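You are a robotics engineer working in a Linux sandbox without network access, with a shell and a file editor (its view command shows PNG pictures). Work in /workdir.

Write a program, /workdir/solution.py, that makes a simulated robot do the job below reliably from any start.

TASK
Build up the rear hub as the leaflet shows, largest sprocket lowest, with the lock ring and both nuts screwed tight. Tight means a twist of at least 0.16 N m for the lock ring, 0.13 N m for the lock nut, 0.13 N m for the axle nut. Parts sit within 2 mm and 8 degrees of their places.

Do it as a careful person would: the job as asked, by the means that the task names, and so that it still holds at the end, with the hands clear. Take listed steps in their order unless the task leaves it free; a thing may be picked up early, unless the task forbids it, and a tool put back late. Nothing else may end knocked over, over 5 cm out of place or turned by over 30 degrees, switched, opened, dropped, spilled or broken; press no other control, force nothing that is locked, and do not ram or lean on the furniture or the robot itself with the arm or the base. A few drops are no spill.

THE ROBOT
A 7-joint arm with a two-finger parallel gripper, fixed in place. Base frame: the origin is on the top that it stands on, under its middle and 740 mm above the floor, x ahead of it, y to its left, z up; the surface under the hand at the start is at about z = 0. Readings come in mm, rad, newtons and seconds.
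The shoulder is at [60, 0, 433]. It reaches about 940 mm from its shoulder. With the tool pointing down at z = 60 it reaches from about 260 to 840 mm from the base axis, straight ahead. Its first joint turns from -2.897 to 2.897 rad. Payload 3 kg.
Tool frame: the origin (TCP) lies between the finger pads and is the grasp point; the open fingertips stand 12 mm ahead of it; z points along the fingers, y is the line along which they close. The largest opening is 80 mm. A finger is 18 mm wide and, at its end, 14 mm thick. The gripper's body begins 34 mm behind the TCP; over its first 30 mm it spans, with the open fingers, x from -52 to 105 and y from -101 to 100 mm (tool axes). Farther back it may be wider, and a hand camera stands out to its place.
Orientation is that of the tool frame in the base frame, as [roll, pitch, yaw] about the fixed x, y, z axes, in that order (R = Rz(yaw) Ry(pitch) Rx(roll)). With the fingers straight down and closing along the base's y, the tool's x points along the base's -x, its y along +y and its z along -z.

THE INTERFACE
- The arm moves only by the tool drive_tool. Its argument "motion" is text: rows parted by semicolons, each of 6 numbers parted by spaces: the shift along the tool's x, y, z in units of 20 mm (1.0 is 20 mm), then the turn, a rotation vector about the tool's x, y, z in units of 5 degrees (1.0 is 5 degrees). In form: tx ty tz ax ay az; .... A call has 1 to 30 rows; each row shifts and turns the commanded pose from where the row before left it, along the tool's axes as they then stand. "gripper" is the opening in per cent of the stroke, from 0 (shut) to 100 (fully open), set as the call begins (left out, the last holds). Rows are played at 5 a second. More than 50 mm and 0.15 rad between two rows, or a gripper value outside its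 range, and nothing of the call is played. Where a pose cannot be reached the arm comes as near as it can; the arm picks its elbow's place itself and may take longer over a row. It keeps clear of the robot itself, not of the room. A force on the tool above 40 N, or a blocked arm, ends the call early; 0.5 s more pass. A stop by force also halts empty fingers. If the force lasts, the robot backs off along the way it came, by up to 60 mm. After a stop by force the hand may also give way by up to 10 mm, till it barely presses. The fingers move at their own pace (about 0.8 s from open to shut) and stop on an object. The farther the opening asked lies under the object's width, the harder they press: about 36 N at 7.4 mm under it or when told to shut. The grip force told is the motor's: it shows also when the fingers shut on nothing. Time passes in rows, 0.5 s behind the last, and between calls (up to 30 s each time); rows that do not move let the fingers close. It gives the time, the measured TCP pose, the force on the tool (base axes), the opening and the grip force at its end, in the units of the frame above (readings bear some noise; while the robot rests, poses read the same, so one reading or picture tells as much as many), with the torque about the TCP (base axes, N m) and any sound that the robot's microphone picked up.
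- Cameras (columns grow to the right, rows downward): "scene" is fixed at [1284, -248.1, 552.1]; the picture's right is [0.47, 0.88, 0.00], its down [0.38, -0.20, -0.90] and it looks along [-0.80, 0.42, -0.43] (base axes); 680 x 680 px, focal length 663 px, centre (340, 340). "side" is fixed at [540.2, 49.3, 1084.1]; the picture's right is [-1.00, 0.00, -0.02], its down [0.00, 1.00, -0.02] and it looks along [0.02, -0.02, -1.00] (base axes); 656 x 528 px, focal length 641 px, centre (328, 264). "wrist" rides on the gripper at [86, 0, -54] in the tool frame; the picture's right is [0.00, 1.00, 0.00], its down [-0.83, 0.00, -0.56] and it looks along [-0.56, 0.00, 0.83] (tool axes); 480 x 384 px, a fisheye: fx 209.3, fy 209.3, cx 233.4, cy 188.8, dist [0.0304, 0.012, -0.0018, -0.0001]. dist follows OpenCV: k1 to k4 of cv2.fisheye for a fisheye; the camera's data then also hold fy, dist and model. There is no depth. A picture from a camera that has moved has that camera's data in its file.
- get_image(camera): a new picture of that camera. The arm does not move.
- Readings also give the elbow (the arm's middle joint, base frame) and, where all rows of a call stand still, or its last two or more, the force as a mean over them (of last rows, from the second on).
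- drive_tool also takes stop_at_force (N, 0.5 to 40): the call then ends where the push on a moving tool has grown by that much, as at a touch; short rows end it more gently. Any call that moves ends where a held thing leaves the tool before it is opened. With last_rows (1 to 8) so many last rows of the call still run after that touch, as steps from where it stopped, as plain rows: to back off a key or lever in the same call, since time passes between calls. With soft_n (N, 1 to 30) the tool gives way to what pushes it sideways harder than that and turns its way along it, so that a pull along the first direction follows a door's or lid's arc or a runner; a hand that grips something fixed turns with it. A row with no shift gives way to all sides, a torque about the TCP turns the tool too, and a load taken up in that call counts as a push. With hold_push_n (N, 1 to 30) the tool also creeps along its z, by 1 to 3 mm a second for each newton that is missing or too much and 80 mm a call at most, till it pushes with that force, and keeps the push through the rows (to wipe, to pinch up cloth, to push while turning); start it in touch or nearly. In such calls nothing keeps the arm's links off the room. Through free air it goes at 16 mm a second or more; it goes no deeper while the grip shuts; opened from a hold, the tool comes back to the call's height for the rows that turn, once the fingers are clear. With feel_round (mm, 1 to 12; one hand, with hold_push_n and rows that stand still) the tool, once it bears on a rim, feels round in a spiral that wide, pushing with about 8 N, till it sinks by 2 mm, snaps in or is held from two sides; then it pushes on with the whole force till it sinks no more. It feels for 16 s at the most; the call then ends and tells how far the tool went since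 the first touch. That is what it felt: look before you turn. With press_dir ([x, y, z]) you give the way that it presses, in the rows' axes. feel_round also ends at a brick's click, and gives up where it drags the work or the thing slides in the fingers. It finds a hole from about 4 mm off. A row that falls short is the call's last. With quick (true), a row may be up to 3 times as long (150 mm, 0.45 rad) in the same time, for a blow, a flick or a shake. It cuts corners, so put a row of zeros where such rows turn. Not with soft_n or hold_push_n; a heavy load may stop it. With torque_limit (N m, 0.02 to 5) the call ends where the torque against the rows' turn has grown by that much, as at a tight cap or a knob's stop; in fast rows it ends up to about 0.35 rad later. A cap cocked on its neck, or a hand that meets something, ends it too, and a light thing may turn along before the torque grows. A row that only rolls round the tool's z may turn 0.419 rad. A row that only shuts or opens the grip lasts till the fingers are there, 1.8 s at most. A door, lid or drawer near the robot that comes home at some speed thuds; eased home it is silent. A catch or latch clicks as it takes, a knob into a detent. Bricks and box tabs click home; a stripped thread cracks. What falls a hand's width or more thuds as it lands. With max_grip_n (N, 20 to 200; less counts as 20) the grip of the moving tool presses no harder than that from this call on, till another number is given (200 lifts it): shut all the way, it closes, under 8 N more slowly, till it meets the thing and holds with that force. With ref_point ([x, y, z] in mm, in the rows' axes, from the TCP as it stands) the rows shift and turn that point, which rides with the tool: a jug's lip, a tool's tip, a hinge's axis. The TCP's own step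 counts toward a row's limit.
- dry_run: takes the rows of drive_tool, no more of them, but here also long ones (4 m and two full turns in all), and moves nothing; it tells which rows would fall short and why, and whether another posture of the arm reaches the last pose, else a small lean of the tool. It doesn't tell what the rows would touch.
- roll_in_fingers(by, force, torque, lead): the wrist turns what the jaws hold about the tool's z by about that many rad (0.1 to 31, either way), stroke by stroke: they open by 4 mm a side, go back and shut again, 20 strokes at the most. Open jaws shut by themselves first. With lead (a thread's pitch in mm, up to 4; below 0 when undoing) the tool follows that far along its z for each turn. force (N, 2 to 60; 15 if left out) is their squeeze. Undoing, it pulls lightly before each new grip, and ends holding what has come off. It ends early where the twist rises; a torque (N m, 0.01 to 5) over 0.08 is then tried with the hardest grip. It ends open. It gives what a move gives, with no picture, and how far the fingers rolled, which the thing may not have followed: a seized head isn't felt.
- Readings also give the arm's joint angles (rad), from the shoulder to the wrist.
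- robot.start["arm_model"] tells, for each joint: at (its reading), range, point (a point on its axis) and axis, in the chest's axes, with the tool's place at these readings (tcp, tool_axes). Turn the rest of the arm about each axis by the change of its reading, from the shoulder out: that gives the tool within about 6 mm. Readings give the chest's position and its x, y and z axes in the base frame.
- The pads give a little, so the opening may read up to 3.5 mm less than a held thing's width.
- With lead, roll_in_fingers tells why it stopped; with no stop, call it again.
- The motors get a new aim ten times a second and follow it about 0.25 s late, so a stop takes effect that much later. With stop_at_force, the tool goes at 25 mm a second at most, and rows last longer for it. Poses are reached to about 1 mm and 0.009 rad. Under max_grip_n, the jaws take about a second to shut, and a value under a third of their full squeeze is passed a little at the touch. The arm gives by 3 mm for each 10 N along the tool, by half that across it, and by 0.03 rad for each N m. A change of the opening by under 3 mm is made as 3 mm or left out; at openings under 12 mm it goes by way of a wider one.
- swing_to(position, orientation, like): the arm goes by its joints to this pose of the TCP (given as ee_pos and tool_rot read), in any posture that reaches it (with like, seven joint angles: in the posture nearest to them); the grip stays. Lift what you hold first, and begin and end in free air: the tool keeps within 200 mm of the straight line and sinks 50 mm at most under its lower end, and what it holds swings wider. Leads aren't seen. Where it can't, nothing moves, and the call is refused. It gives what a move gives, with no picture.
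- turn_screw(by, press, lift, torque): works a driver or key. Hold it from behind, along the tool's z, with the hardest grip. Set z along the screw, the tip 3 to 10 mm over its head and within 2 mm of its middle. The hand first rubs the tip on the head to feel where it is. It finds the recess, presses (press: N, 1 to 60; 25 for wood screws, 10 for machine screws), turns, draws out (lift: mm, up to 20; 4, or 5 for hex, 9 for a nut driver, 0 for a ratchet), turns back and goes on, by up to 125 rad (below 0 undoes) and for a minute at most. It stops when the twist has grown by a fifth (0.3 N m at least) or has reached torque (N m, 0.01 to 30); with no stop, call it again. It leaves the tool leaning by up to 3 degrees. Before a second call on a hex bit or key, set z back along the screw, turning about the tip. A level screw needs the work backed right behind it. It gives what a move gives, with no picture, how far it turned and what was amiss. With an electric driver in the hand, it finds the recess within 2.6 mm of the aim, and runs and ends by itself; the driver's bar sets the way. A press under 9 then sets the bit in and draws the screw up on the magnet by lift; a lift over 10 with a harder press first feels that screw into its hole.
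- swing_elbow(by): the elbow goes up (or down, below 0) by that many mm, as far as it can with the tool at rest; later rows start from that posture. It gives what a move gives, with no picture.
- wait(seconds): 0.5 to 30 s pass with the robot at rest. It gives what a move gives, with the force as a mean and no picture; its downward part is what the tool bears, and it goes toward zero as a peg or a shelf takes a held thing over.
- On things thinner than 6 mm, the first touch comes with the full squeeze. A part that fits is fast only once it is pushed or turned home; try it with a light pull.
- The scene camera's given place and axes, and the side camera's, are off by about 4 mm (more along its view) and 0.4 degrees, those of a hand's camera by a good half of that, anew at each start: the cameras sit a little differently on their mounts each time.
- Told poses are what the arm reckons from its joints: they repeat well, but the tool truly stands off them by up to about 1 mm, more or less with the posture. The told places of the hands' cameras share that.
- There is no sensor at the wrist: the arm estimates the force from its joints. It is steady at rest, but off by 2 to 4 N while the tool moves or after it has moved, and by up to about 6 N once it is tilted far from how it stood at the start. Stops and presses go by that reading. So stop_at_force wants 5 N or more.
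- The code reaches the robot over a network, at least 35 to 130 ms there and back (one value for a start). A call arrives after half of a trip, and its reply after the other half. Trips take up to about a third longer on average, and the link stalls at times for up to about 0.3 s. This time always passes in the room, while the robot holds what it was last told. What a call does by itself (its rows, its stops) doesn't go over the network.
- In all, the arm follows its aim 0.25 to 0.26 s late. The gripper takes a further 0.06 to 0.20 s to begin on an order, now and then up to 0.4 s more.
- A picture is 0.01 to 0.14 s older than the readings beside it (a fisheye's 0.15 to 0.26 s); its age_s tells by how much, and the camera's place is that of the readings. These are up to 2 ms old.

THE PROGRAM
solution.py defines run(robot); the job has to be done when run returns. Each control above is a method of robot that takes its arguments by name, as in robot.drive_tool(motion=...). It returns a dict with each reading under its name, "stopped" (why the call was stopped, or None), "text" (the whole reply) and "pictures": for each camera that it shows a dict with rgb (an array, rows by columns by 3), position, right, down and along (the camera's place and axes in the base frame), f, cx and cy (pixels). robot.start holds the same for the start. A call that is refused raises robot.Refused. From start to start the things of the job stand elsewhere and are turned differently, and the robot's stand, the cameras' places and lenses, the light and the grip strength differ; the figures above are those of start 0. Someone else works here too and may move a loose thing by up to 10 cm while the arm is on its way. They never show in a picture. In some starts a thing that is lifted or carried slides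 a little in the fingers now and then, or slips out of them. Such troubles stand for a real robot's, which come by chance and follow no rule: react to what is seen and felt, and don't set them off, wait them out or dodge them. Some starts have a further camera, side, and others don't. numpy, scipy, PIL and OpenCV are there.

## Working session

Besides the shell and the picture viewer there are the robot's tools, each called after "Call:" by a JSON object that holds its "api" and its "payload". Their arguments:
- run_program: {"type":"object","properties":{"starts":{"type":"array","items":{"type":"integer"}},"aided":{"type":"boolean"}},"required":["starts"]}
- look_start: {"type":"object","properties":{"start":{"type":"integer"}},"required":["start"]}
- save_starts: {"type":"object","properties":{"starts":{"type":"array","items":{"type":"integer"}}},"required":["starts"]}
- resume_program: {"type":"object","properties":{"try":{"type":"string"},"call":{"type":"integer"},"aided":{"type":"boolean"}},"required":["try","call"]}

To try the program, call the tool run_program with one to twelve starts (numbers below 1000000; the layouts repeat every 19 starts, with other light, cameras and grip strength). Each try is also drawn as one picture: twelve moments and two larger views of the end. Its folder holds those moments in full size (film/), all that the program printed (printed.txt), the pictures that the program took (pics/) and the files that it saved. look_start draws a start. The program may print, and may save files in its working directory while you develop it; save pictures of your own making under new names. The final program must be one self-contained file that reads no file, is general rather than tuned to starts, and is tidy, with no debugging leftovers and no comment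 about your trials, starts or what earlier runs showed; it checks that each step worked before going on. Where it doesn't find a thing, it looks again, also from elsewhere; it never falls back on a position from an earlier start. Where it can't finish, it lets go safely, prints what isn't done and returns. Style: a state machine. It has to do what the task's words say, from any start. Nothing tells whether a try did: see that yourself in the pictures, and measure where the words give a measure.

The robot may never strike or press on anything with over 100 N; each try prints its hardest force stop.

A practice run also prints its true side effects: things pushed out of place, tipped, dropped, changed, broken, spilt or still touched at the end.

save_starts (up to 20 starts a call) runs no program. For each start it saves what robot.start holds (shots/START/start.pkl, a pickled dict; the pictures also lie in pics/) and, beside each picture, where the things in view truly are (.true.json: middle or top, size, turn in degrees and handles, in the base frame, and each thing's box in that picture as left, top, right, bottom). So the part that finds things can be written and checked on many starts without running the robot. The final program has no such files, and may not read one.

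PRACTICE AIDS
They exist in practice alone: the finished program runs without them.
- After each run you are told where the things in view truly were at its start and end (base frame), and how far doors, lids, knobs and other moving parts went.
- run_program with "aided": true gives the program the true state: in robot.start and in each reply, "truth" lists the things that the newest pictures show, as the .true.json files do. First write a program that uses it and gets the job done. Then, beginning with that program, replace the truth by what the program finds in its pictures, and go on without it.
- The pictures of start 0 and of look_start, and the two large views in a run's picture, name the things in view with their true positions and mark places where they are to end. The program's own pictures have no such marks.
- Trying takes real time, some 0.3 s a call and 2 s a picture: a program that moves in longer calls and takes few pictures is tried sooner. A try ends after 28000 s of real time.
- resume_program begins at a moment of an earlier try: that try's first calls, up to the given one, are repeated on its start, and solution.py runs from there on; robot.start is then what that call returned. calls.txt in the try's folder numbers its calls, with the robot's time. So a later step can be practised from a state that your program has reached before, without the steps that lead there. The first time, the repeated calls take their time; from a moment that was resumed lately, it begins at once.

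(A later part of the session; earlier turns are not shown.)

```bash
cd /workdir && sed -n 1,430p src/60_job.py
```

```text
# ---------------------------------------------------------------- the job

BENCH = np.array([(-220, 40), (-220, -140), (-50, -150), (110, -150), (280, -140), (310, 50), (140, 50)])
STAGES = ((-20, -140), (50, -140), (120, -140), (130, -80), (190, -70), (250, -80), (255, -145))
SETBACKS_PER_PART = 6
SCANS_PER_PART = 3
DARK_NUT = 0.46


class Job:
    """A state machine: each state is a method that returns the next state."""

    def __init__(self, robot):
        self.arm = Arm(robot)
        self.room = self.arm.room
        self.parts, self.hub_shape = kit(), hub_shape()
        self.board = self.hub = None
        self.leaflet = leaflet_pose((0, -30, 0, 0))
        self.stack, self.spots, self.scans, self.misses = [], [], 0, 0
        self.part = self.held = None
        self.setbacks, self.presses, self.trouble = 0, 0, None

    def run(self):
        state = self.survey
        while state is not None:
            try:
                state = state()
            except (Trouble, self.arm.robot.Refused) as trouble:
                note('TROUBLE', trouble)
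                self.trouble, self.setbacks = trouble, self.setbacks + 1
                state = self.recover if self.setbacks <= SETBACKS_PER_PART else self.finish

    # ------------------------------------------------------------ what is where

    def furnish(self):
        things = self.room.things
        things['board'] = [solid.placed(self.board) for solid in furniture(self.parts)]
        things['leaflet'] = [box((-217, 0, -150), (217, 314, 6)).placed(self.board @ self.leaflet)]
        things['hub'] = [solid.placed(self.hub) for solid in self.hub_shape.solids]
        for part in self.parts:
            if part in self.stack:
                part.pose = self.hub @ pose((0, 0, part.seat), turn(EZ, part.phase))
            things[part.name] = [] if part.pose is None else [solid.placed(part.pose) for solid in part.solids]

    def blockers(self, picture, *skip):
        solids = self.room.solids(('table', 'column') + skip)
        if self.held is not None and self.part.name not in skip:
            solids += [solid.placed(picture.tool @ self.held) for solid in self.part.solids]
        return solids

    def measure_hub(self, pictures):
        """The hub stands loose on the board: find where it is now."""
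        hub, fits = shifted(self.hub, -self.hub[2, 3] * EZ), []
        sights = [Sight(picture, self.hub_shape, lambda x: hub @ pose(x[:3], turn(EZ, x[3])),
                        self.blockers(picture, 'hub', 'board')) for picture in pictures]
        for spread in ((1.2, 1.2, 0.4, 0.5), (5, 5, 0.4, 4)):
            fits.append(Fit(sights, spread))
            note('hub', fits[-1])
            if fits[-1].score > 0.42:
                break
        fit = fits[-1] if fits[-1].score > 1.15 * fits[0].score else fits[0]
        if fit.score < 0.22:
            raise Trouble('the hub is not where it was')
        self.hub = sights[0].place(fit.x)
        self.furnish()

    def measure_part(self, pictures, spread, least=0.25):
        part, start = self.part, self.part.pose
        fit = Fit([Sight(picture, part.shape, lambda x: start @ nudge(x), self.blockers(picture, part.name))
                   for picture in pictures], spread)
        note(part.name, fit)
        if fit.score < least:
            raise Trouble('the %s is not where it was' % part.name)
        part.pose = start @ nudge(fit.x)
        self.furnish()

    # ------------------------------------------------------------ states: getting to know the bench

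    def set_board(self, board):
        self.board = self.hub = board
        for part in self.parts:
            part.pose = None if part.home is None else board @ part.home
        self.furnish()

    def survey(self):
        arm = self.arm
        found = [find_board(Picture(data), self.parts) for data in arm.robot.start['pictures'].values()]
        score, board = max(found, key=lambda result: result[0])
        self.set_board(board)
        over = [[pose(board[:3, 3] + 310 * EZ, turn(EZ, yaw) @ DOWN)] for yaw in range(0, 360, 30)]
        arm.go(arm.choose([(0.2 * gap(poses[0], arm.T)[1], poses) for poses in over])[1])
        picture = arm.look()
        score, board = find_board(picture, self.parts)
        self.set_board(board)
        fit = Fit(self.board_sights(picture, lambda x: board @ pose(x[:3], turn(EZ, x[3]))), (7, 7, 0.01, 2), search=5000)
        note('board', fit)
        self.set_board(fit.sights[0].place(fit.x))
        return self.calibrate

    def board_sights(self, picture, place):
        sights = [Sight(picture, self.hub_shape, place)]
        for part in self.parts:
            if part.kind == 'spacer':
                sights.append(Sight(picture, part.shape, lambda x, part=part: place(x) @ part.home, self.room.things['hub']))
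        return sights

    def calibrate(self):
        """Find how the wrist camera truly sits, from pictures of the hub as the hand rolls above it."""
        arm, board = self.arm, self.board
        sweeps = [[pose(board[:3, 3] + (TIP + 28) * EZ, turn(EZ, yaw + way * i) @ DOWN) for i in range(4)]
                  for yaw in range(0, 360, 20) for way in (-80, 80)]
        poses = arm.choose([(0.1 * gap(poses[0], arm.T)[1], poses) for poses in sweeps])[1]
        arm.go(poses)
        pictures = [arm.look()]
        for T in poses[1:]:
            arm.move(T, rest=1)
            pictures.append(arm.look())

        def seen_from(C):
            return lambda x: C @ inverse(nudge(x[4:])) @ inverse(C) @ board @ pose(x[:3], turn(EZ, x[3]))

        sights = [sight for picture in pictures for sight in self.board_sights(picture, seen_from(picture.T))]
        fit = Fit(sights, (2.5, 2.5, 0.2, 0.7, 1.8, 1.8, 1.8, 0.25, 0.25, 0.25), search=8000)
        note('calibration', fit)
        arm.mount = arm.mount @ nudge(fit.x[4:])
        self.set_board(board @ pose(fit.x[:3], turn(EZ, fit.x[3])))
        for picture in pictures:
            picture.T = picture.tool @ arm.mount
        self.measure_leaflet(pictures)
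        return self.next_part

    def measure_leaflet(self, pictures):
        """Where the leaflet can't be made out, the arm keeps well away from it."""
        sights = [Sight(picture, leaflet_shape(), lambda x: self.board @ leaflet_pose(x), self.room.things['hub']) for picture in pictures]
        fit = max((Fit(sights, (8, 6, 1.5, 0.7), (0, y, yaw, 0), most=200) for y in (-20, -7, 7, 20) for yaw in (-6, -2, 2, 6)),
                  key=lambda fit: fit.score)
        note('leaflet', fit)
        if fit.score > 0.62:
            self.leaflet = leaflet_pose(fit.x)
            self.furnish()

    def next_part(self):
        if self.parts[-1] in self.stack:
            return self.finish
        self.part = [part for part in self.parts if part not in self.stack and not part.skip][0]
        self.setbacks = self.presses = self.scans = self.misses = 0
        return self.fetch

    def fetch(self):
        part = self.part
        if part.pose is None:
            return self.search
        if part.kind in ('ring', 'nut'):
            return self.take_upright
        return {'plate': self.pinch_plate, 'cog': self.take_cog, 'spacer': self.take_spacer}[part.kind]

    # ------------------------------------------------------------ states: finding a loose part

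    def scan(self):
        """Look down on the bench and note where small things lie."""
        pictures, blockers = [], []
        self.scans += 1
        if self.scans > SCANS_PER_PART:
            raise Trouble('the %s is nowhere to be seen' % self.part.name)
        for x, y in BENCH + RNG.uniform(-45, 45, (len(BENCH), 2)) * (self.scans > 1):
            eyes = apply(self.board, [(x, y, 200), (x, y - 40, 240), (0.7 * x, y - 40, 290)])
            try:
                picture = self.arm.view(apply(self.board, (x, y, 0)), eyes)
            except Trouble:
                continue
            pictures.append(picture)
            blockers.append(self.room.things['board'][1:] + self.room.solids(('table', 'board'))
                            + [solid.placed(picture.tool) for solid in hand_solids(picture.opening)])
        self.spots = find_spots(pictures, blockers, self.board, {'gold': 20, 'black': 14, 'grey': 9})
        self.misses = 0
        note('spots', [(round(float(s), 2), look, *apply(inverse(self.board), p)[:2].astype(int).tolist()) for s, look, p in self.spots[:12]])
        return self.search

    def close_ups(self, point):
        """Pictures of a point on the bench from two sides."""
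        arm, options = self.arm, []
        balls, solids = arm.balls(), self.room.solids(('table', self.part.name))
        outward = np.cross(EZ, point - arm.kin.shoulder)
        for height, lean in itertools.product((48, 80, 130), (0, 18, 35)):
            hovers = np.array([pose(point, turn(outward, -lean) @ turn(EZ, yaw) @ DOWN) @ pose((0, 0, -height))
                               for yaw in range(0, 360, 20)])
            free = self.room.hand_clearance(hovers, balls) > 8
            blind = [hidden(point + circle(6, 4, 6), (T @ arm.mount)[:3, 3], solids).mean() for T in hovers]
            for first, span in itertools.product(range(0, 18, 2), (-6, 6, -4, 4, -2, 2)):
                way = (first + np.arange(0, span + np.sign(span), np.sign(span))) % 18
                if free[way].all() and arm.kin.stretch(hovers[first]) < 0.99:
                    cost = height / 100 + lean / 50 + (6 - abs(span)) / 8 + blind[way[0]] + blind[way[-1]]
                    options.append((cost + 0.1 * gap(hovers[first], arm.T)[1], list(hovers[way[[0, -1]]])))
        return self.look_twice(arm.choose(options, 2.3)[1])

    def look_twice(self, poses):
        self.arm.go(poses)
        first = self.arm.look()
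        self.arm.approach(poses[1])
        return [first, self.arm.look()]

    def resting(self, part, point, R):
        """The pose in which the part, turned so, rests on the board or the table at this point."""
        edges = apply(inverse(self.board), point * (1, 1, 0) + part.shape.sharp[:, 0] @ R.T)
        return pose((*point[:2], (ground(edges) - edges[:, 2]).max() - 0.3), R)

    def is_borne(self, part, T):
        """Whether the part could lie so: on the ground, and propped up if it is aslant."""
        edges = apply(T, part.shape.sharp[:, 0])
        apart = self.room.distance(edges, (part.name,))
        touching = edges[apart < 2.0, 2]
        aslant = 0.25 < abs(T[2, 2]) < 0.975
        return apart.min() > -3 and len(touching) > 0 and (not aslant or np.ptp(touching) > 4)

    def recognise(self, part, point, pictures):
        """(score, pose) of the part, if it were the thing at this point."""
        blockers = [self.blockers(picture, part.name) for picture in pictures]

        def fit_from(T, spread, **options):
            sights = [Sight(picture, part.shape, lambda x: T @ nudge(x), solids) for picture, solids in zip(pictures, blockers)]
            fit = Fit(sights, spread, most=250, **options)
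            found = T @ nudge(fit.x)
            return fit.score * min(1, fit.support / 70) * (1 if self.is_borne(part, found) else 0.75), found, fit

        def best(results, count=1):
            return sorted(results, key=lambda result: -result[0])[:count]

        spins, spin = ([turn(EZ, a) for a in (0, 20, 40)], 8) if part.kind == 'nut' else ([np.eye(3)], 0.01)
        leans = [turn(self.board[:3, :3] @ heading(a), tilt) for a in range(0, 360, 45) for tilt in (20, 45, 90)]
        if part.below != part.above:
            leans += [turn(EX, 180)]
        others = best((fit_from(self.resting(part, point, R @ S), (3, 3, 2.5, 8, 8, 1.5 * spin), search=500, rounds=1)
                       for R in leans for S in spins[::2]), 4)
        other, = best(fit_from(T, (1, 1, 1, 4, 4, spin), search=500) for _, T, _ in others)
        flat, = best(fit_from(self.resting(part, p, S), (3, 3, 0.7, 0.01, 0.01, spin)) for S in spins for p in (point, other[1][:3, 3]))
        note(part.name, 'flat', flat[0], flat[2], apply(inverse(self.board), flat[1][:3, 3]))
        note('   other', other[0], other[2], apply(inverse(self.board), other[1][:3, 3]), 'tilt', angle_between(other[1][:3, 2], EZ))
        if other[0] < flat[0] + 0.03:
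            return flat[0], self.resting(part, flat[1][:3, 3], flat[1][:3, :3])
        return other[0], other[1] @ pose(R=turn(EX, 180 * (other[1][2, 2] < 0 and part.below == part.above)))

    def enter_nut(self, score, T, pictures):
        """The darker of the loose nuts is the lock nut; only a nut that lies flat shows its shade well."""
        shade = side_shade(pictures, T)
        note('shade', shade)
        shade = shade if T[2, 2] > 0.99 else np.clip(shade, DARK_NUT - 0.02, DARK_NUT + 0.02)
        nuts = [part for part in self.parts if part.kind == 'nut' and part not in self.stack]
        seen = [(score, shade, T)] + [(nut.trust, nut.shade, nut.pose) for nut in nuts if nut.pose is not None and gap(nut.pose, T)[0] > 8]
        seen = sorted(sorted(seen, key=lambda nut: -nut[0])[:len(nuts)], key=lambda nut: nut[1])
        seen.insert(len(seen) if len(seen) == len(nuts) or shade < DARK_NUT else 0, (0.0, 0.0, None))
        for nut, found in zip(nuts, seen):
            nut.trust, nut.shade, nut.pose = found

    def identify(self, point, candidates):
        """Look closely at a spot; tells whether one of the candidates lies there."""
        pictures = self.close_ups(point)
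        score, T, part = max(((*self.recognise(part, point, pictures), part) for part in candidates), key=lambda result: result[0])
        if score < 0.42:
            return False
        note('FOUND', part.name, score)
        if part.kind == 'nut':
            self.enter_nut(score, T, pictures)
        elif part.pose is None or score > part.trust:
            part.trust, part.pose = score, T
        self.furnish()
        return True

    def is_known(self, point):
        """Whether a part whose place is known lies at this point of the bench."""
        return any(solid.distance(np.array([[*point[:2], part.pose[2, 3]]]))[0] < 7
                   for part in self.parts for solid in self.room.things[part.name])

    def search(self):
        """Find the loose parts: each clear spot of the last scan is looked at closely."""
        loose = [part for part in self.parts if part not in self.stack and (part.home is None or part is self.part)]
        self.spots = [spot for spot in self.spots if not self.is_known(spot[2])]
        more = any(part.pose is None for part in loose) and self.spots and self.spots[0][0] > 0.5
        if self.part.pose is not None and not more:
            return self.fetch
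        if not self.spots or self.misses >= 3 + self.scans:
            return self.scan
        point = self.spots[0][2]
        self.spots = [spot for spot in self.spots if np.linalg.norm(spot[2] - point) > 12]
        try:
            self.misses += not self.identify(point, [part for part in loose if part.name != 'lock nut'])
        except Trouble:
            self.misses += 1
        return self.search

    # ------------------------------------------------------------ states: picking up

    def holding(self):
        """Whether the fingers stand as far apart as the part is wide."""
        part = self.part
        width = 2 * part.below if part.kind == 'plate' else 2 * part.radius
        return max(0.6, width - (9 if part.soft else 3.5)) < self.arm.opening < width + 3

    def close_on(self, T, lift, run_up=5 * EZ):
        """Go down round the part, shut the fingers and lift it."""
        arm, part = self.arm, self.part
        arm.settle(T, 0.35, run_up)
        arm.grip(2 * part.radius - 2.8 if part.soft else 0, 3)
        note('gripped', arm.opening, arm.reply['finger_force'], (inverse(arm.T) @ part.pose)[:3, 3])
        if not self.holding():
            raise Trouble('the fingers have missed the %s' % part.name)
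        held = inverse(arm.T) @ part.pose
        self.held = pose(held[:3, 3] * (1, 0, 1), held[:3, :3])
        part.pose = None
        self.furnish()
        arm.load = load_balls(part, self.held)
        arm.move(*[shifted(arm.aim, share * lift * EZ) for share in (0.1, 0.3, 1)], step=30)

    def pinch_plate(self):
        arm, part = self.arm, self.part
        options = []
        for flip, off in itertools.product((1, -1), (0, -15, 15, -25, 25)):
            grip = face_grip(part, bearing(part.pose[2, :2]) + off, flip)
            T, across = part.pose @ grip, part.pose[:3, 2]
            poses = [shifted(T, 32 * EZ + side * 65 * across) for side in (-1, 1)] + [shifted(T, 32 * EZ), T, shifted(T, 110 * EZ)]
            if self.room.hand_clearance(poses, hand_balls(18), (part.name,)).min() > 3:
                options.append((abs(off) / 50, poses, grip))
        _, poses, grip = arm.choose(options)
        arm.go(poses)
        pictures = [arm.look()]
        arm.move(poses[1], rest=1, opening=18)
        pictures.append(arm.look())
        self.measure_part(pictures, (1.5, 1.5, 1, 1, 0.3, 2))
        T = part.pose @ grip
        arm.move(shifted(T, 32 * EZ))
        self.close_on(T, 110)
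        flip = np.sign(self.held[1, 2])
        self.held = pose(self.held[:3, 3], axes(flip * EY, self.held[:3, 0]))
        arm.level = True
        return self.thread_plate

    def rim_reach(self, most):
        """How far the fingertips may stand under the part while it is let onto the splines."""
        floor = max(other.seat + other.above for other in self.stack if other.kind != 'spacer')
        return float(np.clip(157 - floor, 4.2, most))

    def take_across(self, grips, width):
        """Grip the part across its diameter with the best of the (cost, grip)s."""
        arm, part = self.arm, self.part
        opening = min(80, width + 14)
        rise = 12 + (part.radius if abs(part.pose[2, 2]) < 0.5 else 2)
        options = []
        for cost, grip in grips:
            T = part.pose @ grip
            way = [shifted(T, height * EZ) for height in np.linspace(0, rise, 4)]
            clear = self.room.hand_clearance(way, hand_balls(opening), (part.name,)).min()
            low = self.lowest(0, min(80, width + 8), grip) if clear > 1.5 else None
            if low is not None:
                options.append((cost + 0.1 * max(0, 6 - clear) + 0.1 * max(0, low - max(155, part.seat + 0.5)), [way[-1], T], grip))
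        _, poses, grip = arm.choose(options)
        if arm.opening < opening - 3:
            arm.grip(opening)
        arm.go(poses)
        arm.grip(opening)
        self.measure_part([arm.look()], (1.5, 1.5, 0.7, 1, 1, 2))
        self.close_on(part.pose @ grip, rise)

    def take_cog(self):
        part = self.part
        up, pitch = bearing(part.pose[2, :2]), 360.0 / part.teeth
        arounds = [a for a in np.arange(part.teeth) * pitch + 90 + pitch / 2 if abs((a - up + 180) % 360 - 180) < 25]
        reach = self.rim_reach(12)
        self.take_across([(abs(lean + 2 * reach - 78) / 60 + abs((a - up + 180) % 360 - 180) / 60, rim_grip(a, lean, reach))
                          for a in arounds for lean in range(50, 76, 5)], 2 * part.radius)
        return self.thread_ring

    def take_spacer(self):
        self.take_across([(abs(lean - 50) / 60 + abs(off) / 200, rim_grip(side + off, lean, self.rim_reach(9)))
                          for side in (90, 270) for off in (0, 15, -15, 30, -30, 45, -45) for lean in (42, 46, 50, 55)], 41)
        return self.thread_ring

    def small_opening(self):
        return 2 * self.part.radius + (10 if self.part.kind == 'nut' else 8)

    def plan_small(self, grips, opening):
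        """The way to a small part for the best of the (cost, grip)s, that grip and the opening; None if none will do."""
        arm, part = self.arm, self.part
        balls, grips = hand_balls(opening), sorted(grips, key=lambda option: option[0])
        for first in range(0, min(len(grips), 150), 30):
            options = []
            for cost, grip in grips[first:first + 30]:
                T = part.pose @ grip
                hover = T @ pose((0, 0, -40))
                clear = self.room.hand_clearance([between(T, hover, s) for s in (0.1, 0.3, 0.55, 1)], balls, (part.name,)).min()
                for roll, back in ((100, 0), (-100, 0), (50, 0), (-50, 0), (50, 50), (-50, 50), (0, 50)) if clear > 1 else ():
                    aside = hover @ pose((0, 0, -back), turn(EZ, roll))
                    if self.room.hand_clearance([between(hover, aside, s) for s in (0.35, 0.7, 1)], balls).min() > min(6, clear):
                        extra = 0.2 * max(0, 3 - clear) + 30 / (abs(roll) + 40) + back / 200 + 0.1 * gap(aside, arm.T)[1]
                        options.append((cost + extra, [aside, hover, T, shifted(T, 60 * EZ)], grip, opening))
            try:
                return arm.choose(sorted(options, key=lambda option: option[0])[:60])[1:]
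            except Trouble:
                continue
        return None

    def take_small(self, poses, grip, opening):
        """Look at a small part from two sides and take it."""
        arm, part = self.arm, self.part
        arm.grip(opening)
        tilt = 0.01 if part.pose[2, 2] > 0.995 else 3
        self.measure_part(self.look_twice(poses), (1.5, 1.5, 0.7 + tilt / 3, tilt, tilt, 5 if part.kind == 'nut' else 0.01))
        T = part.pose @ grip
        arm.approach(T @ pose((0, 0, -25)))
        self.close_on(T, 60, -7 * T[:3, 2])

    def take_upright(self):
        part, opening = self.part, self.small_opening()
        grips = [(0, grip) for grip in upright_grips(part) if self.arm.kin.stretch(part.pose @ grip) < 0.985
                 and self.room.hand_clearance(part.pose @ grip, hand_balls(opening), (part.name,))[0] > 0.5]
        plan = self.plan_small(grips, opening) if part.pose[2, 2] > 0.995 else None
        if plan is None:
            return self.take_slanted
        self.take_small(*plan)
        return self.carry

    def rate_slanted(self, opening, offset):
        """(cost, grip)s for the small part as it lies, each as deep as there is room, the hand offset along its jaws."""
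        part, grips = self.part, []
        shut = hand_balls(2 * part.radius)
        balls = np.vstack([hand_balls(opening), shut[np.abs(shut[:, 2] - 4) < 8]])
        for shallow in slanted_grips(part):
            deeper = np.array([shallow @ pose((0, 0, reach)) for reach in np.arange(-1, 7.1, 0.5)])
            stretch = self.arm.kin.stretch(part.pose @ deeper[6])
            if stretch > 0.995 or pad_overlap(part, deeper[-1]) < 1.5:
```

```bash
cd /workdir && sed -n 431,870p src/60_job.py
```

```text
                continue
            clear = self.room.hand_clearance(part.pose @ deeper @ pose((0, offset, 0)), balls, (part.name,))
            options = [(4 * max(0, 1 - pad_overlap(part, grip) / 5) + abs(inverse(grip)[0, 3]) / 12 + off_flats(part, grip) / 2
                        + 20 * max(0, stretch - 0.96) + standing_pose(part, grip, shut)[0], grip @ pose((0, offset, 0)))
                       for grip in deeper[np.cumprod(clear > 0.8).astype(bool)][::-4] if pad_overlap(part, grip) > 1.5]
            grips += [min(options, key=lambda option: option[0])] if options else []
        return grips

    def take_slanted(self):
        """Take a small part that lies tilted, on its side or far out, to stand it on the board.
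        Where there is no room for the hand over it, the wide open jaws gather it in from one side."""
        part, opening = self.part, self.small_opening()
        plan = self.plan_small(self.rate_slanted(opening, 0), opening)
        if plan is None:
            plan = self.plan_small([grip for side in (-1, 1) for grip in self.rate_slanted(80, side * (36.5 - part.radius))], 80)
        if plan is None:
            raise Trouble('the %s lies out of reach' % part.name)
        self.take_small(*plan)
        return self.stand_up

    def stand_up(self):
        """Set the held part down on its base at a free place of the board."""
        arm, part = self.arm, self.part
        _, tool = standing_pose(part, inverse(self.held), arm.balls()[:-len(arm.load)])
        options = []
        for (x, y), yaw in itertools.product(STAGES, range(0, 360, 30)):
            T = self.board @ pose((x, y, BOARD_TOP), turn(EZ, yaw)) @ tool
            room = self.room.distance(apply(self.board, (x, y, 16)), ('table', 'board'))
            near = arm.kin.stretch(pose(apply(self.board, (x, y, 20)), DOWN)) < 0.95
            if near and room > 35 and self.room.hand_clearance(shifted(T, 5 * EZ), hand_balls(self.small_opening()))[0] > 5:
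                options.append((0.1 * gap(T, arm.T)[1] + max(0, 60 - room) / 30, [shifted(T, 40 * EZ), T]))
        above, T = arm.choose(options)[1]
        arm.go([above, T])
        arm.move(shifted(T, 4 * EZ), rest=1)
        stopped = arm.push(4.5, 5, 1)
        note('set down', stopped, arm.T[:3, 3] - T[:3, 3])
        point = (arm.T @ self.held)[:3, 3]
        arm.grip(self.small_opening() + 4)
        self.let_go()
        arm.move(shifted(arm.aim, 35 * EZ))
        self.presses += 1
        if not self.identify(point, [part]) or self.presses > 4:
            raise Trouble('the %s does not stand where it was put' % part.name)
        return self.fetch

    def carry(self):
        """Go on with what is in the hand."""
        kind = self.part.kind
        if kind in ('ring', 'nut'):
            return self.onto_axle if self.held[2, 2] < -0.995 else self.stand_up
        return self.thread_plate if kind == 'plate' else self.thread_ring

    def let_go(self):
        self.held, self.arm.load, self.arm.level = None, np.zeros((0, 4)), False

    # ------------------------------------------------------------ states: onto the axle

    def measure_small(self, picture):
        """Where a small part sits in the fingers; its size is left free, so that it tells nothing of the depth."""
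        part, held = self.part, self.held

        def place(x):
            return pose(held[:3, 3] + x[:3], rotmat(np.radians(x[3:6])) @ held[:3, :3])

        sight = Sight(picture, part.shape, lambda x: picture.tool @ place(x) @ np.diag([1 + x[6]] * 3 + [1]), self.blockers(picture, part.name))
        spin = 4 if part.kind == 'nut' else 0.01
        close, wide = (Fit([sight], (0.3 * size, 0.5, 0.7 * size, 1, 2 * size, spin, 0.03), search=3000) for size in (1, 4))
        note('held', close, place(close.x)[:3, 3])
        note('wide', wide, place(wide.x)[:3, 3])
        if wide.score > max(0.35, close.score + 0.08):
            self.held = place(wide.x * (1, 0, 1, 0, 1, 1, 0))
        elif close.score > 0.3:
            self.held = place(close.x * (1, 0, 1, 0, 0, 1, 0))

    def onto_axle(self):
        """Bring a small part over the axle's tip, and look at both."""
        arm, part = self.arm, self.part
        above, options = TIP + part.below + 5, []
        for phase, roll in itertools.product(range(0, 360, 30), (-90, 90)):
            poses = [self.tool_for(above, phase + roll), self.tool_for(above, phase), self.tool_for(part.seat, phase)]
            options.append((0.1 * gap(poses[0], arm.T)[1], poses, phase))
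        _, poses, part.phase = arm.choose(options)
        pictures = self.look_twice(poses)
        self.measure_hub(pictures)
        self.measure_small(pictures[-1])
        return self.slide_on

    def slide_on(self):
        """Push the part down the axle; where it lands on the tip, feel round for it."""
        arm, part = self.arm, self.part
        into_freehub = part.seat < COLLAR
        entry = (RIM if into_freehub else TIP) + part.below
        if into_freehub:
            arm.move(self.tool_for(TIP + part.below + 5, part.phase), self.tool_for(entry + 8, part.phase), step=20)
        arm.settle(self.tool_for(entry + 2.5, part.phase))
        stopped = arm.push(entry + 3.5 - part.seat)
        note('pushed', stopped, self.held_on_hub(), 'entry', entry, 'seat', part.seat, arm.reply['force'], arm.opening)
        if self.held_on_hub()[2] > entry + (1.5 if into_freehub else -4):
            arm.feel(3 + min(self.setbacks, 2))
            note('felt', self.held_on_hub(), arm.reply['stopped'][:60])
            if self.held_on_hub()[2] > entry + (1.5 if into_freehub else -3):
                raise Trouble('the %s does not go on' % part.name)
        part.pose = arm.T @ self.held
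        arm.grip(self.small_opening())
        self.let_go()
        return self.screw_down if part.twist else self.check_on_axle

    def over_axle(self, height):
        """The tool pointing down the axle with its fingertips at this height, rolled as it is now."""
        return pose(apply(self.hub, (0, 0, height + 12)), axes(-EZ, self.arm.aim[:3, 0]))

    def screw_down(self):
        """Run the ring or nut down its thread until the twist rises, and tighten it well past what is asked.
        Jaws that slip over a tight nut's corners roll on without a stop."""
        arm, part = self.arm, self.part
        height, reach = part.pose[2, 3] - self.hub[2, 3], min(part.below, part.above) - 1.5
        felt, why = 0, ''
        for _ in range(8):
            arm.settle(self.over_axle(max(height, part.seat) - reach), 0.5, 2 * EZ)
            firm = 'twist' in why
            rolled, why = arm.roll(0.6, 40, part.twist + 0.14) if firm else arm.roll(15, 15, part.twist + 0.05)
            note('rolled', rolled, why, 'height', height, 'tcp', apply(inverse(self.hub), arm.T[:3, 3]))
            height -= rolled * THREAD_PITCH / (2 * np.pi)
            felt += 'twist' in why
            if felt == 2 or 'nothing' in why or (felt and not firm and not why):
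                break
        part.tight = felt > 0
        return self.check_on_axle

    def find_on_axle(self, picture):
        """(score, height) of a small part on the axle: on its seat unless it shows clearly higher up."""
        part, found = self.part, []
        blockers = self.blockers(picture, part.name)
        for height, spin in itertools.product(np.arange(part.seat, TIP + part.below, 2.5), (0, 20, 40) if part.kind == 'nut' else (0,)):
            start = self.hub @ pose((0, 0, height), turn(EZ, spin))
            tilt = 0.5 if height == part.seat else 4
            fit = Fit([Sight(picture, part.shape, lambda x, T=start: T @ nudge(x), blockers)], (0.2, 0.2, 1, tilt, tilt, 8), search=400, rounds=2)
            found.append((fit.score + 0.06 * (height == part.seat), height + fit.x[2]))
        note('on axle', max(found), np.array([f[0] for f in found]))
        return max(found)

    def check_on_axle(self):
        arm, part = self.arm, self.part
        arm.grip(max(arm.opening, 45))
        arm.move(self.over_axle(TIP + 8), step=25, rest=1)
        picture = arm.look()
        part.pose = self.hub @ pose((0, 0, part.seat))
        self.furnish()
        self.measure_hub([picture])
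        score, height = self.find_on_axle(picture)
        if score < 0.38:
            raise Trouble('the %s is not on the axle' % part.name)
        part.pose = self.hub @ pose((0, 0, height))
        if height < part.seat + 1.5 and (part.tight or not part.twist):
            return self.count_in
        self.presses += 1
        if self.presses > 4:
            raise Trouble('the %s does not go home' % part.name)
        return self.screw_down if part.twist else self.press_down_axle

    def press_down_axle(self):
        """Push a part that has caught on the axle down, a fingertip on either side."""
        arm, part = self.arm, self.part
        arm.grip(13)
        arm.settle(self.over_axle(TIP + 3))
        arm.push(TIP + 4 - part.seat - part.above, 10)
        return self.check_on_axle

    def count_in(self):
        self.stack.append(self.part)
        self.furnish()
        return self.next_part

    # ------------------------------------------------------------ states: onto the freehub

    def tool_for(self, height, phase, x=0.0, y=0.0):
        """The tool pose that puts the held part on the hub's axis at this height."""
        return self.hub @ pose((x, y, height), turn(EZ, phase)) @ inverse(self.held)

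    def lowest(self, phase, opening, grip=None):
        """The least height to which the open hand can bring the part."""
        heights = np.arange(RIM + 2, max(self.part.seat, 140), -0.5)
        T = self.hub @ pose(R=turn(EZ, phase)) @ (inverse(self.held) if grip is None else grip)
        clear = self.room.hand_clearance([shifted(T, height * EZ) for height in heights], hand_balls(opening))
        free = np.cumprod(clear > 0.6).astype(bool)
        return heights[free][-1] if free[0] else None

    def plan_threading(self, opening, before, after):
        """Choose from which side the hand brings the part; before and after are its offsets (tool frame)."""
        part, options = self.part, []
        for phase in np.arange(0, 360, SPLINE if part.teeth else 20):
            low = self.lowest(phase, opening)
            if low is not None:
                above, deep = self.tool_for(TIP + 12, phase), self.tool_for(low, phase)
                poses = [above @ pose(before), above, deep, deep @ pose(after), shifted(deep @ pose(after), 70 * EZ)]
                options.append((0.1 * max(0, low - 155) + 0.1 * gap(above, self.arm.T)[1], poses, phase))
        _, poses, part.phase = self.arm.choose(options)
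        self.arm.go(poses)

    def held_on_hub(self):
        """Where the held part's origin is in the hub's frame."""
        return apply(inverse(self.hub), (self.arm.T @ self.held)[:3, 3])

    def work_onto_splines(self, low):
        """Push the held part down the freehub; where it catches, circle and twist it under a light load."""
        arm, part = self.arm, self.part
        arm.settle(self.tool_for(RIM + 3, part.phase))
        slack = arm.aim @ inverse(arm.T)
        x = y = 0.0
        for size in (1.0, 1.4, 1.4, 1.9, 1.9, 2.5, 2.5, None):
            here = self.held_on_hub()
            stopped = arm.push(here[2] + 0.5 - low)
            here = self.held_on_hub()
            note('   ->', stopped, here, 'low', low, arm.reply['force'])
            if here[2] < low + 0.8 or here[2] < 154:
                return
            if size is None:
                break
            if here[2] < RIM - 1.8:
                x, y, size = here[0], here[1], 0.5
            spiral = [(*heading(40 * i)[:2] * size * min(1, i / 12), 0) for i in range(1, 20)]
            twists = [(0, 0, share * (1.5 + size)) for share in (0.5, 1, 0.5, 0, -0.5, -1, -0.5, 0)] if part.teeth else [(0, 0, 0)]
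            arm.drive(*[slack @ self.tool_for(here[2] - 1.0, part.phase + spin, x + dx, y + dy)
                        for dx, dy, spin in spiral + twists], stop_at_force=12)
            note('   wiggle', self.held_on_hub(), arm.reply['force'], arm.opening)
        if here[2] > 156.5:
            raise Trouble('the %s does not go on' % part.name)

    def thread_plate(self):
        arm, part = self.arm, self.part
        after = (0, 0, -26)
        self.plan_threading(1.8, (-47, 0, -37), after)
        pictures = [arm.look()]
        arm.move(self.tool_for(TIP + 12, part.phase), rest=1)
        pictures.append(arm.look())
        self.measure_hub(pictures)
        arm.move(self.tool_for(TIP + 12, part.phase), self.tool_for(RIM + 8, part.phase), step=25, rest=1)
        pictures.append(arm.look())
        self.measure_hub(pictures)
        self.work_onto_splines(max(self.lowest(part.phase, 1.8), 150))
        arm.grip(5.5)
        released = arm.aim
        arm.move(released @ pose(after), step=8)
        over = shifted(released @ pose((0, 0, -10)), 22 * EZ)
        arm.move(shifted(arm.aim, 22 * EZ), over, opening=1, rest=1)
        stopped = arm.drive(shifted(over, (self.hub[2, 3] + part.seat + 18 - over[2, 3]) * EZ), step=4, stop_at_force=8)
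        note('tap', stopped, arm.T[2, 3] - part.seat)
        arm.move(shifted(released @ pose((0, 0, -20)), 45 * EZ), rest=1)
        return self.check_seat

    def measure_held(self, pictures):
        """Where the part sits in the fingers: it may have turned or tipped there. Tells by how many degrees."""
        part, held = self.part, self.held
        blockers = [self.blockers(picture, part.name) for picture in pictures]
        spins, spin = (np.arange(-3, 4) * 180 / part.teeth, 3) if part.teeth else ([0], 0.1)

        def fit_from(tilt, a, spread):
            start = held @ pose(R=turn(held[1, :3], tilt) @ turn(EZ, a))
            fit = Fit([Sight(picture, part.shape, lambda x, T=picture.tool @ start: T @ nudge(x), solids)
                       for picture, solids in zip(pictures, blockers)], spread, search=2000 if part.teeth else 4000)
            return fit.score - (abs(a) + abs(tilt)) / 1500, start @ nudge(fit.x), fit

        found = [fit_from(0, a, (1.5, 1.5, 1, 3, 3, spin)) for a in spins]
        if max(result[0] for result in found) < (0.42 if part.teeth else 0.65):
            found += [fit_from(tilt, a, (2.5, 2.5, 2, 4, 4, spin)) for tilt in range(-40, 41, 10) for a in spins]
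        score, found, fit = max(found, key=lambda result: result[0])
        note('held', score, fit, (inverse(held) @ found)[:3, 3], np.degrees(rotvec(held[:3, :3].T @ found[:3, :3])))
        if score < 0.3:
            raise Trouble('the %s is not in the hand' % part.name)
        self.held = found
        self.arm.load = load_balls(part, found)
        return np.degrees(gap(held, found)[1])

    def thread_ring(self):
        arm, part = self.arm, self.part
        opening = min(80, 2 * part.radius + 8)
        back = self.held[:3, :3] @ unit(inverse(self.held)[:3, :3] @ -EZ * (1, 1, 0))
        after = 30 * self.held[:3, 2] + 75 * back
        self.plan_threading(opening, 55 * back, 0 * after)
        pictures = [arm.look()]
        arm.move(self.tool_for(TIP + 12, part.phase), rest=1)
        pictures.append(arm.look())
        turned = self.measure_held(pictures)
        self.measure_hub(pictures)
        if turned > 8:
            self.plan_threading(opening, 0 * back, 0 * back)
        arm.move(self.tool_for(TIP + 12, part.phase), self.tool_for(RIM + 8, part.phase), step=25, rest=1)
        pictures.append(arm.look())
        if self.measure_held(pictures[-1:]) > 8:
            raise Trouble('the %s has shifted in the fingers' % part.name)
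        self.measure_hub(pictures)
        self.work_onto_splines(min(self.lowest(part.phase, opening) or RIM, RIM - 0.5))
        arm.grip(opening)
        arm.move(shifted(arm.aim, 25 * EZ), arm.aim @ pose(after), rest=1)
        return self.check_seat

    def find_on_freehub(self, pictures):
        """The part's pose in the hub's frame, on its seat or caught higher up; None if it is not there."""
        part, fits = self.part, []
        blockers = [self.blockers(picture, part.name) for picture in pictures]
        for height in np.arange(part.seat, RIM + 4, 3.0):
            start = self.hub @ pose((0, 0, height), turn(EZ, part.phase))
            tilt = 1.0 if height == part.seat else 5.0
            sights = [Sight(picture, part.shape, lambda x, T=start: T @ nudge(x), solids) for picture, solids in zip(pictures, blockers)]
            fits.append(Fit(sights, (0.4, 0.4, 1.2, tilt, tilt, 1.5), search=600, rounds=2, most=400))
        best = max(fits, key=lambda fit: fit.score)
        note('seat', best, np.array([fit.score for fit in fits]))
        if best.score < (0.55 if part.kind == 'spacer' else 0.28):
            return None
        return inverse(self.hub) @ best.sights[0].place(best.x)

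    def check_seat(self):
        arm, part = self.arm, self.part
        self.let_go()
        picture = arm.look()
        part.pose = self.hub @ pose((0, 0, part.seat))
        self.furnish()
        self.measure_hub([picture])
        found = self.find_on_freehub([picture])
        if found is None:
            raise Trouble('the %s is not on the hub' % part.name)
        part.pose = self.hub @ found
        self.furnish()
        return self.press_down if found[2, 3] > part.seat + (1.6 if part.seat < 155 else 1.0) else self.count_in

    def press_down(self):
        """Push a part that has caught on the splines down, one finger on its high side."""
        arm, part = self.arm, self.part
        self.presses += 1
        if self.presses > 8:
            raise Trouble('the %s does not go home' % part.name)
        found, opening = inverse(self.hub) @ part.pose, 36.5
        options = []
        for around, lean in itertools.product(range(0, 360, 15), (45, 55)):
            R = rim_grip(around, lean, 5)[:3, :3]
            tips = pose(-R @ (-9, 0, 12), R)
            above, deep = (self.hub @ shifted(tips, height * EZ) for height in (RIM + 14, part.seat + part.above))
            if self.room.hand_clearance([above, shifted(deep, 3 * EZ)], hand_balls(opening), (part.name,)).min() > 0.5:
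                options.append((abs(unit(found[:2, 2]) @ heading(around)[:2]), [above, deep], None))
        _, (above, deep), _ = arm.choose(options)
        arm.grip(opening)
        arm.go([above, deep])
        stopped = arm.drive(deep, step=3, stop_at_force=14)
        note('press', stopped, arm.T[2, 3] - deep[2, 3])
        arm.move(shifted(arm.aim, 1.5 * EZ))
        arm.grip(50)
        arm.move(above, rest=1)
        return self.check_seat

    # ------------------------------------------------------------ states: when a step has failed

    def recover(self):
        """Get the hand into the open, and go on from where the part really is."""
        arm, part = self.arm, self.part
        if part is None:
            return self.survey
        arm.grip(None)
        if self.held is not None and self.holding():
            if np.hypot(*self.held_on_hub()[:2]) < 15:
                arm.move(shifted(arm.aim, max(0, TIP + part.below + 10 - self.held_on_hub()[2]) * EZ), step=10)
            return self.carry
        if self.held is not None:
            part.pose = arm.T @ self.held
        self.let_go()
        arm.grip(max(arm.opening, min(80, 18 if part.kind == 'plate' else 2 * part.radius + 12)))
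        if np.linalg.norm((arm.T - self.hub)[:2, 3]) > 70:
            arm.move(shifted(arm.aim, max(0, 120 - arm.aim[2, 3]) * EZ), step=20)
        return self.locate

    def look_at_hub(self):
        """A picture of the hub's top from aslant above."""
        top = apply(self.hub, (0, 0, RIM))
        near = bearing(self.arm.T[:3, 3] + 80 * self.arm.T[:3, 0] - top)
        return self.arm.view(top, [top + 85 * heading(near + a) + 150 * EZ for a in (0, 60, -60, 120, -120, 180)])

    def locate(self):
        """The part is not in the hand: look on the hub, where it last was, and in its holder, before searching the bench."""
        arm, part = self.arm, self.part
        last, part.pose = part.pose, None
        self.furnish()
        if last is not None and np.linalg.norm((last - self.hub)[:2, 3]) < 70:
            picture = self.look_at_hub()
            self.measure_hub([picture])
            if part.kind in ('ring', 'nut'):
                score, height = self.find_on_axle(picture)
                if score > 0.38:
                    part.pose = self.hub @ pose((0, 0, height))
                    arm.grip(self.small_opening() + 10)
                    arm.go([self.over_axle(TIP + 8), self.over_axle(RIM)])
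                    return self.check_on_axle
            elif self.find_on_freehub([picture]) is not None:
                return self.check_seat
        if part.home is not None:
            home = self.board @ part.home
            sides = [home[:3, 2] * side for side in (1, -1)] if part.teeth or part.kind == 'plate' else [self.board[:3, 1] * side for side in (1, -1)]
            part.pose = home
            self.furnish()
            try:
                self.measure_part([arm.view(home[:3, 3], [home[:3, 3] + 90 * side + height * EZ for height in (140, 200) for side in sides])],
                                  (4, 4, 3, 3, 3, 10), 0.45)
                return self.fetch
            except Trouble:
                part.pose = None
                self.furnish()
        if part.kind not in ('ring', 'nut'):
            return self.finish
        if last is not None:
            self.spots.insert(0, (1.0, part.look, self.resting(part, last[:3, 3], np.eye(3))[:3, 3]))
        return self.search

    def finish(self):
        arm = self.arm
        for name in ('wrist', 'scene'):
            arm.look(name)
        try:
            arm.move(shifted(arm.aim, 90 * EZ))
            if len(self.stack) < len(self.parts):
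                arm.view(apply(self.board, (-100, -60, 0)), apply(self.board, [(-100, -100, 380)]))
        except Trouble:
            pass
        arm.look('scene')
        missing = [part.name for part in self.parts if part not in self.stack and not part.skip]
        print('Not done (%s): %s' % (self.trouble, ', '.join(missing[:2])) if missing else 'The hub is built up.')


def note(*things):
    pass


def run(robot):
    Job(robot).run()
```

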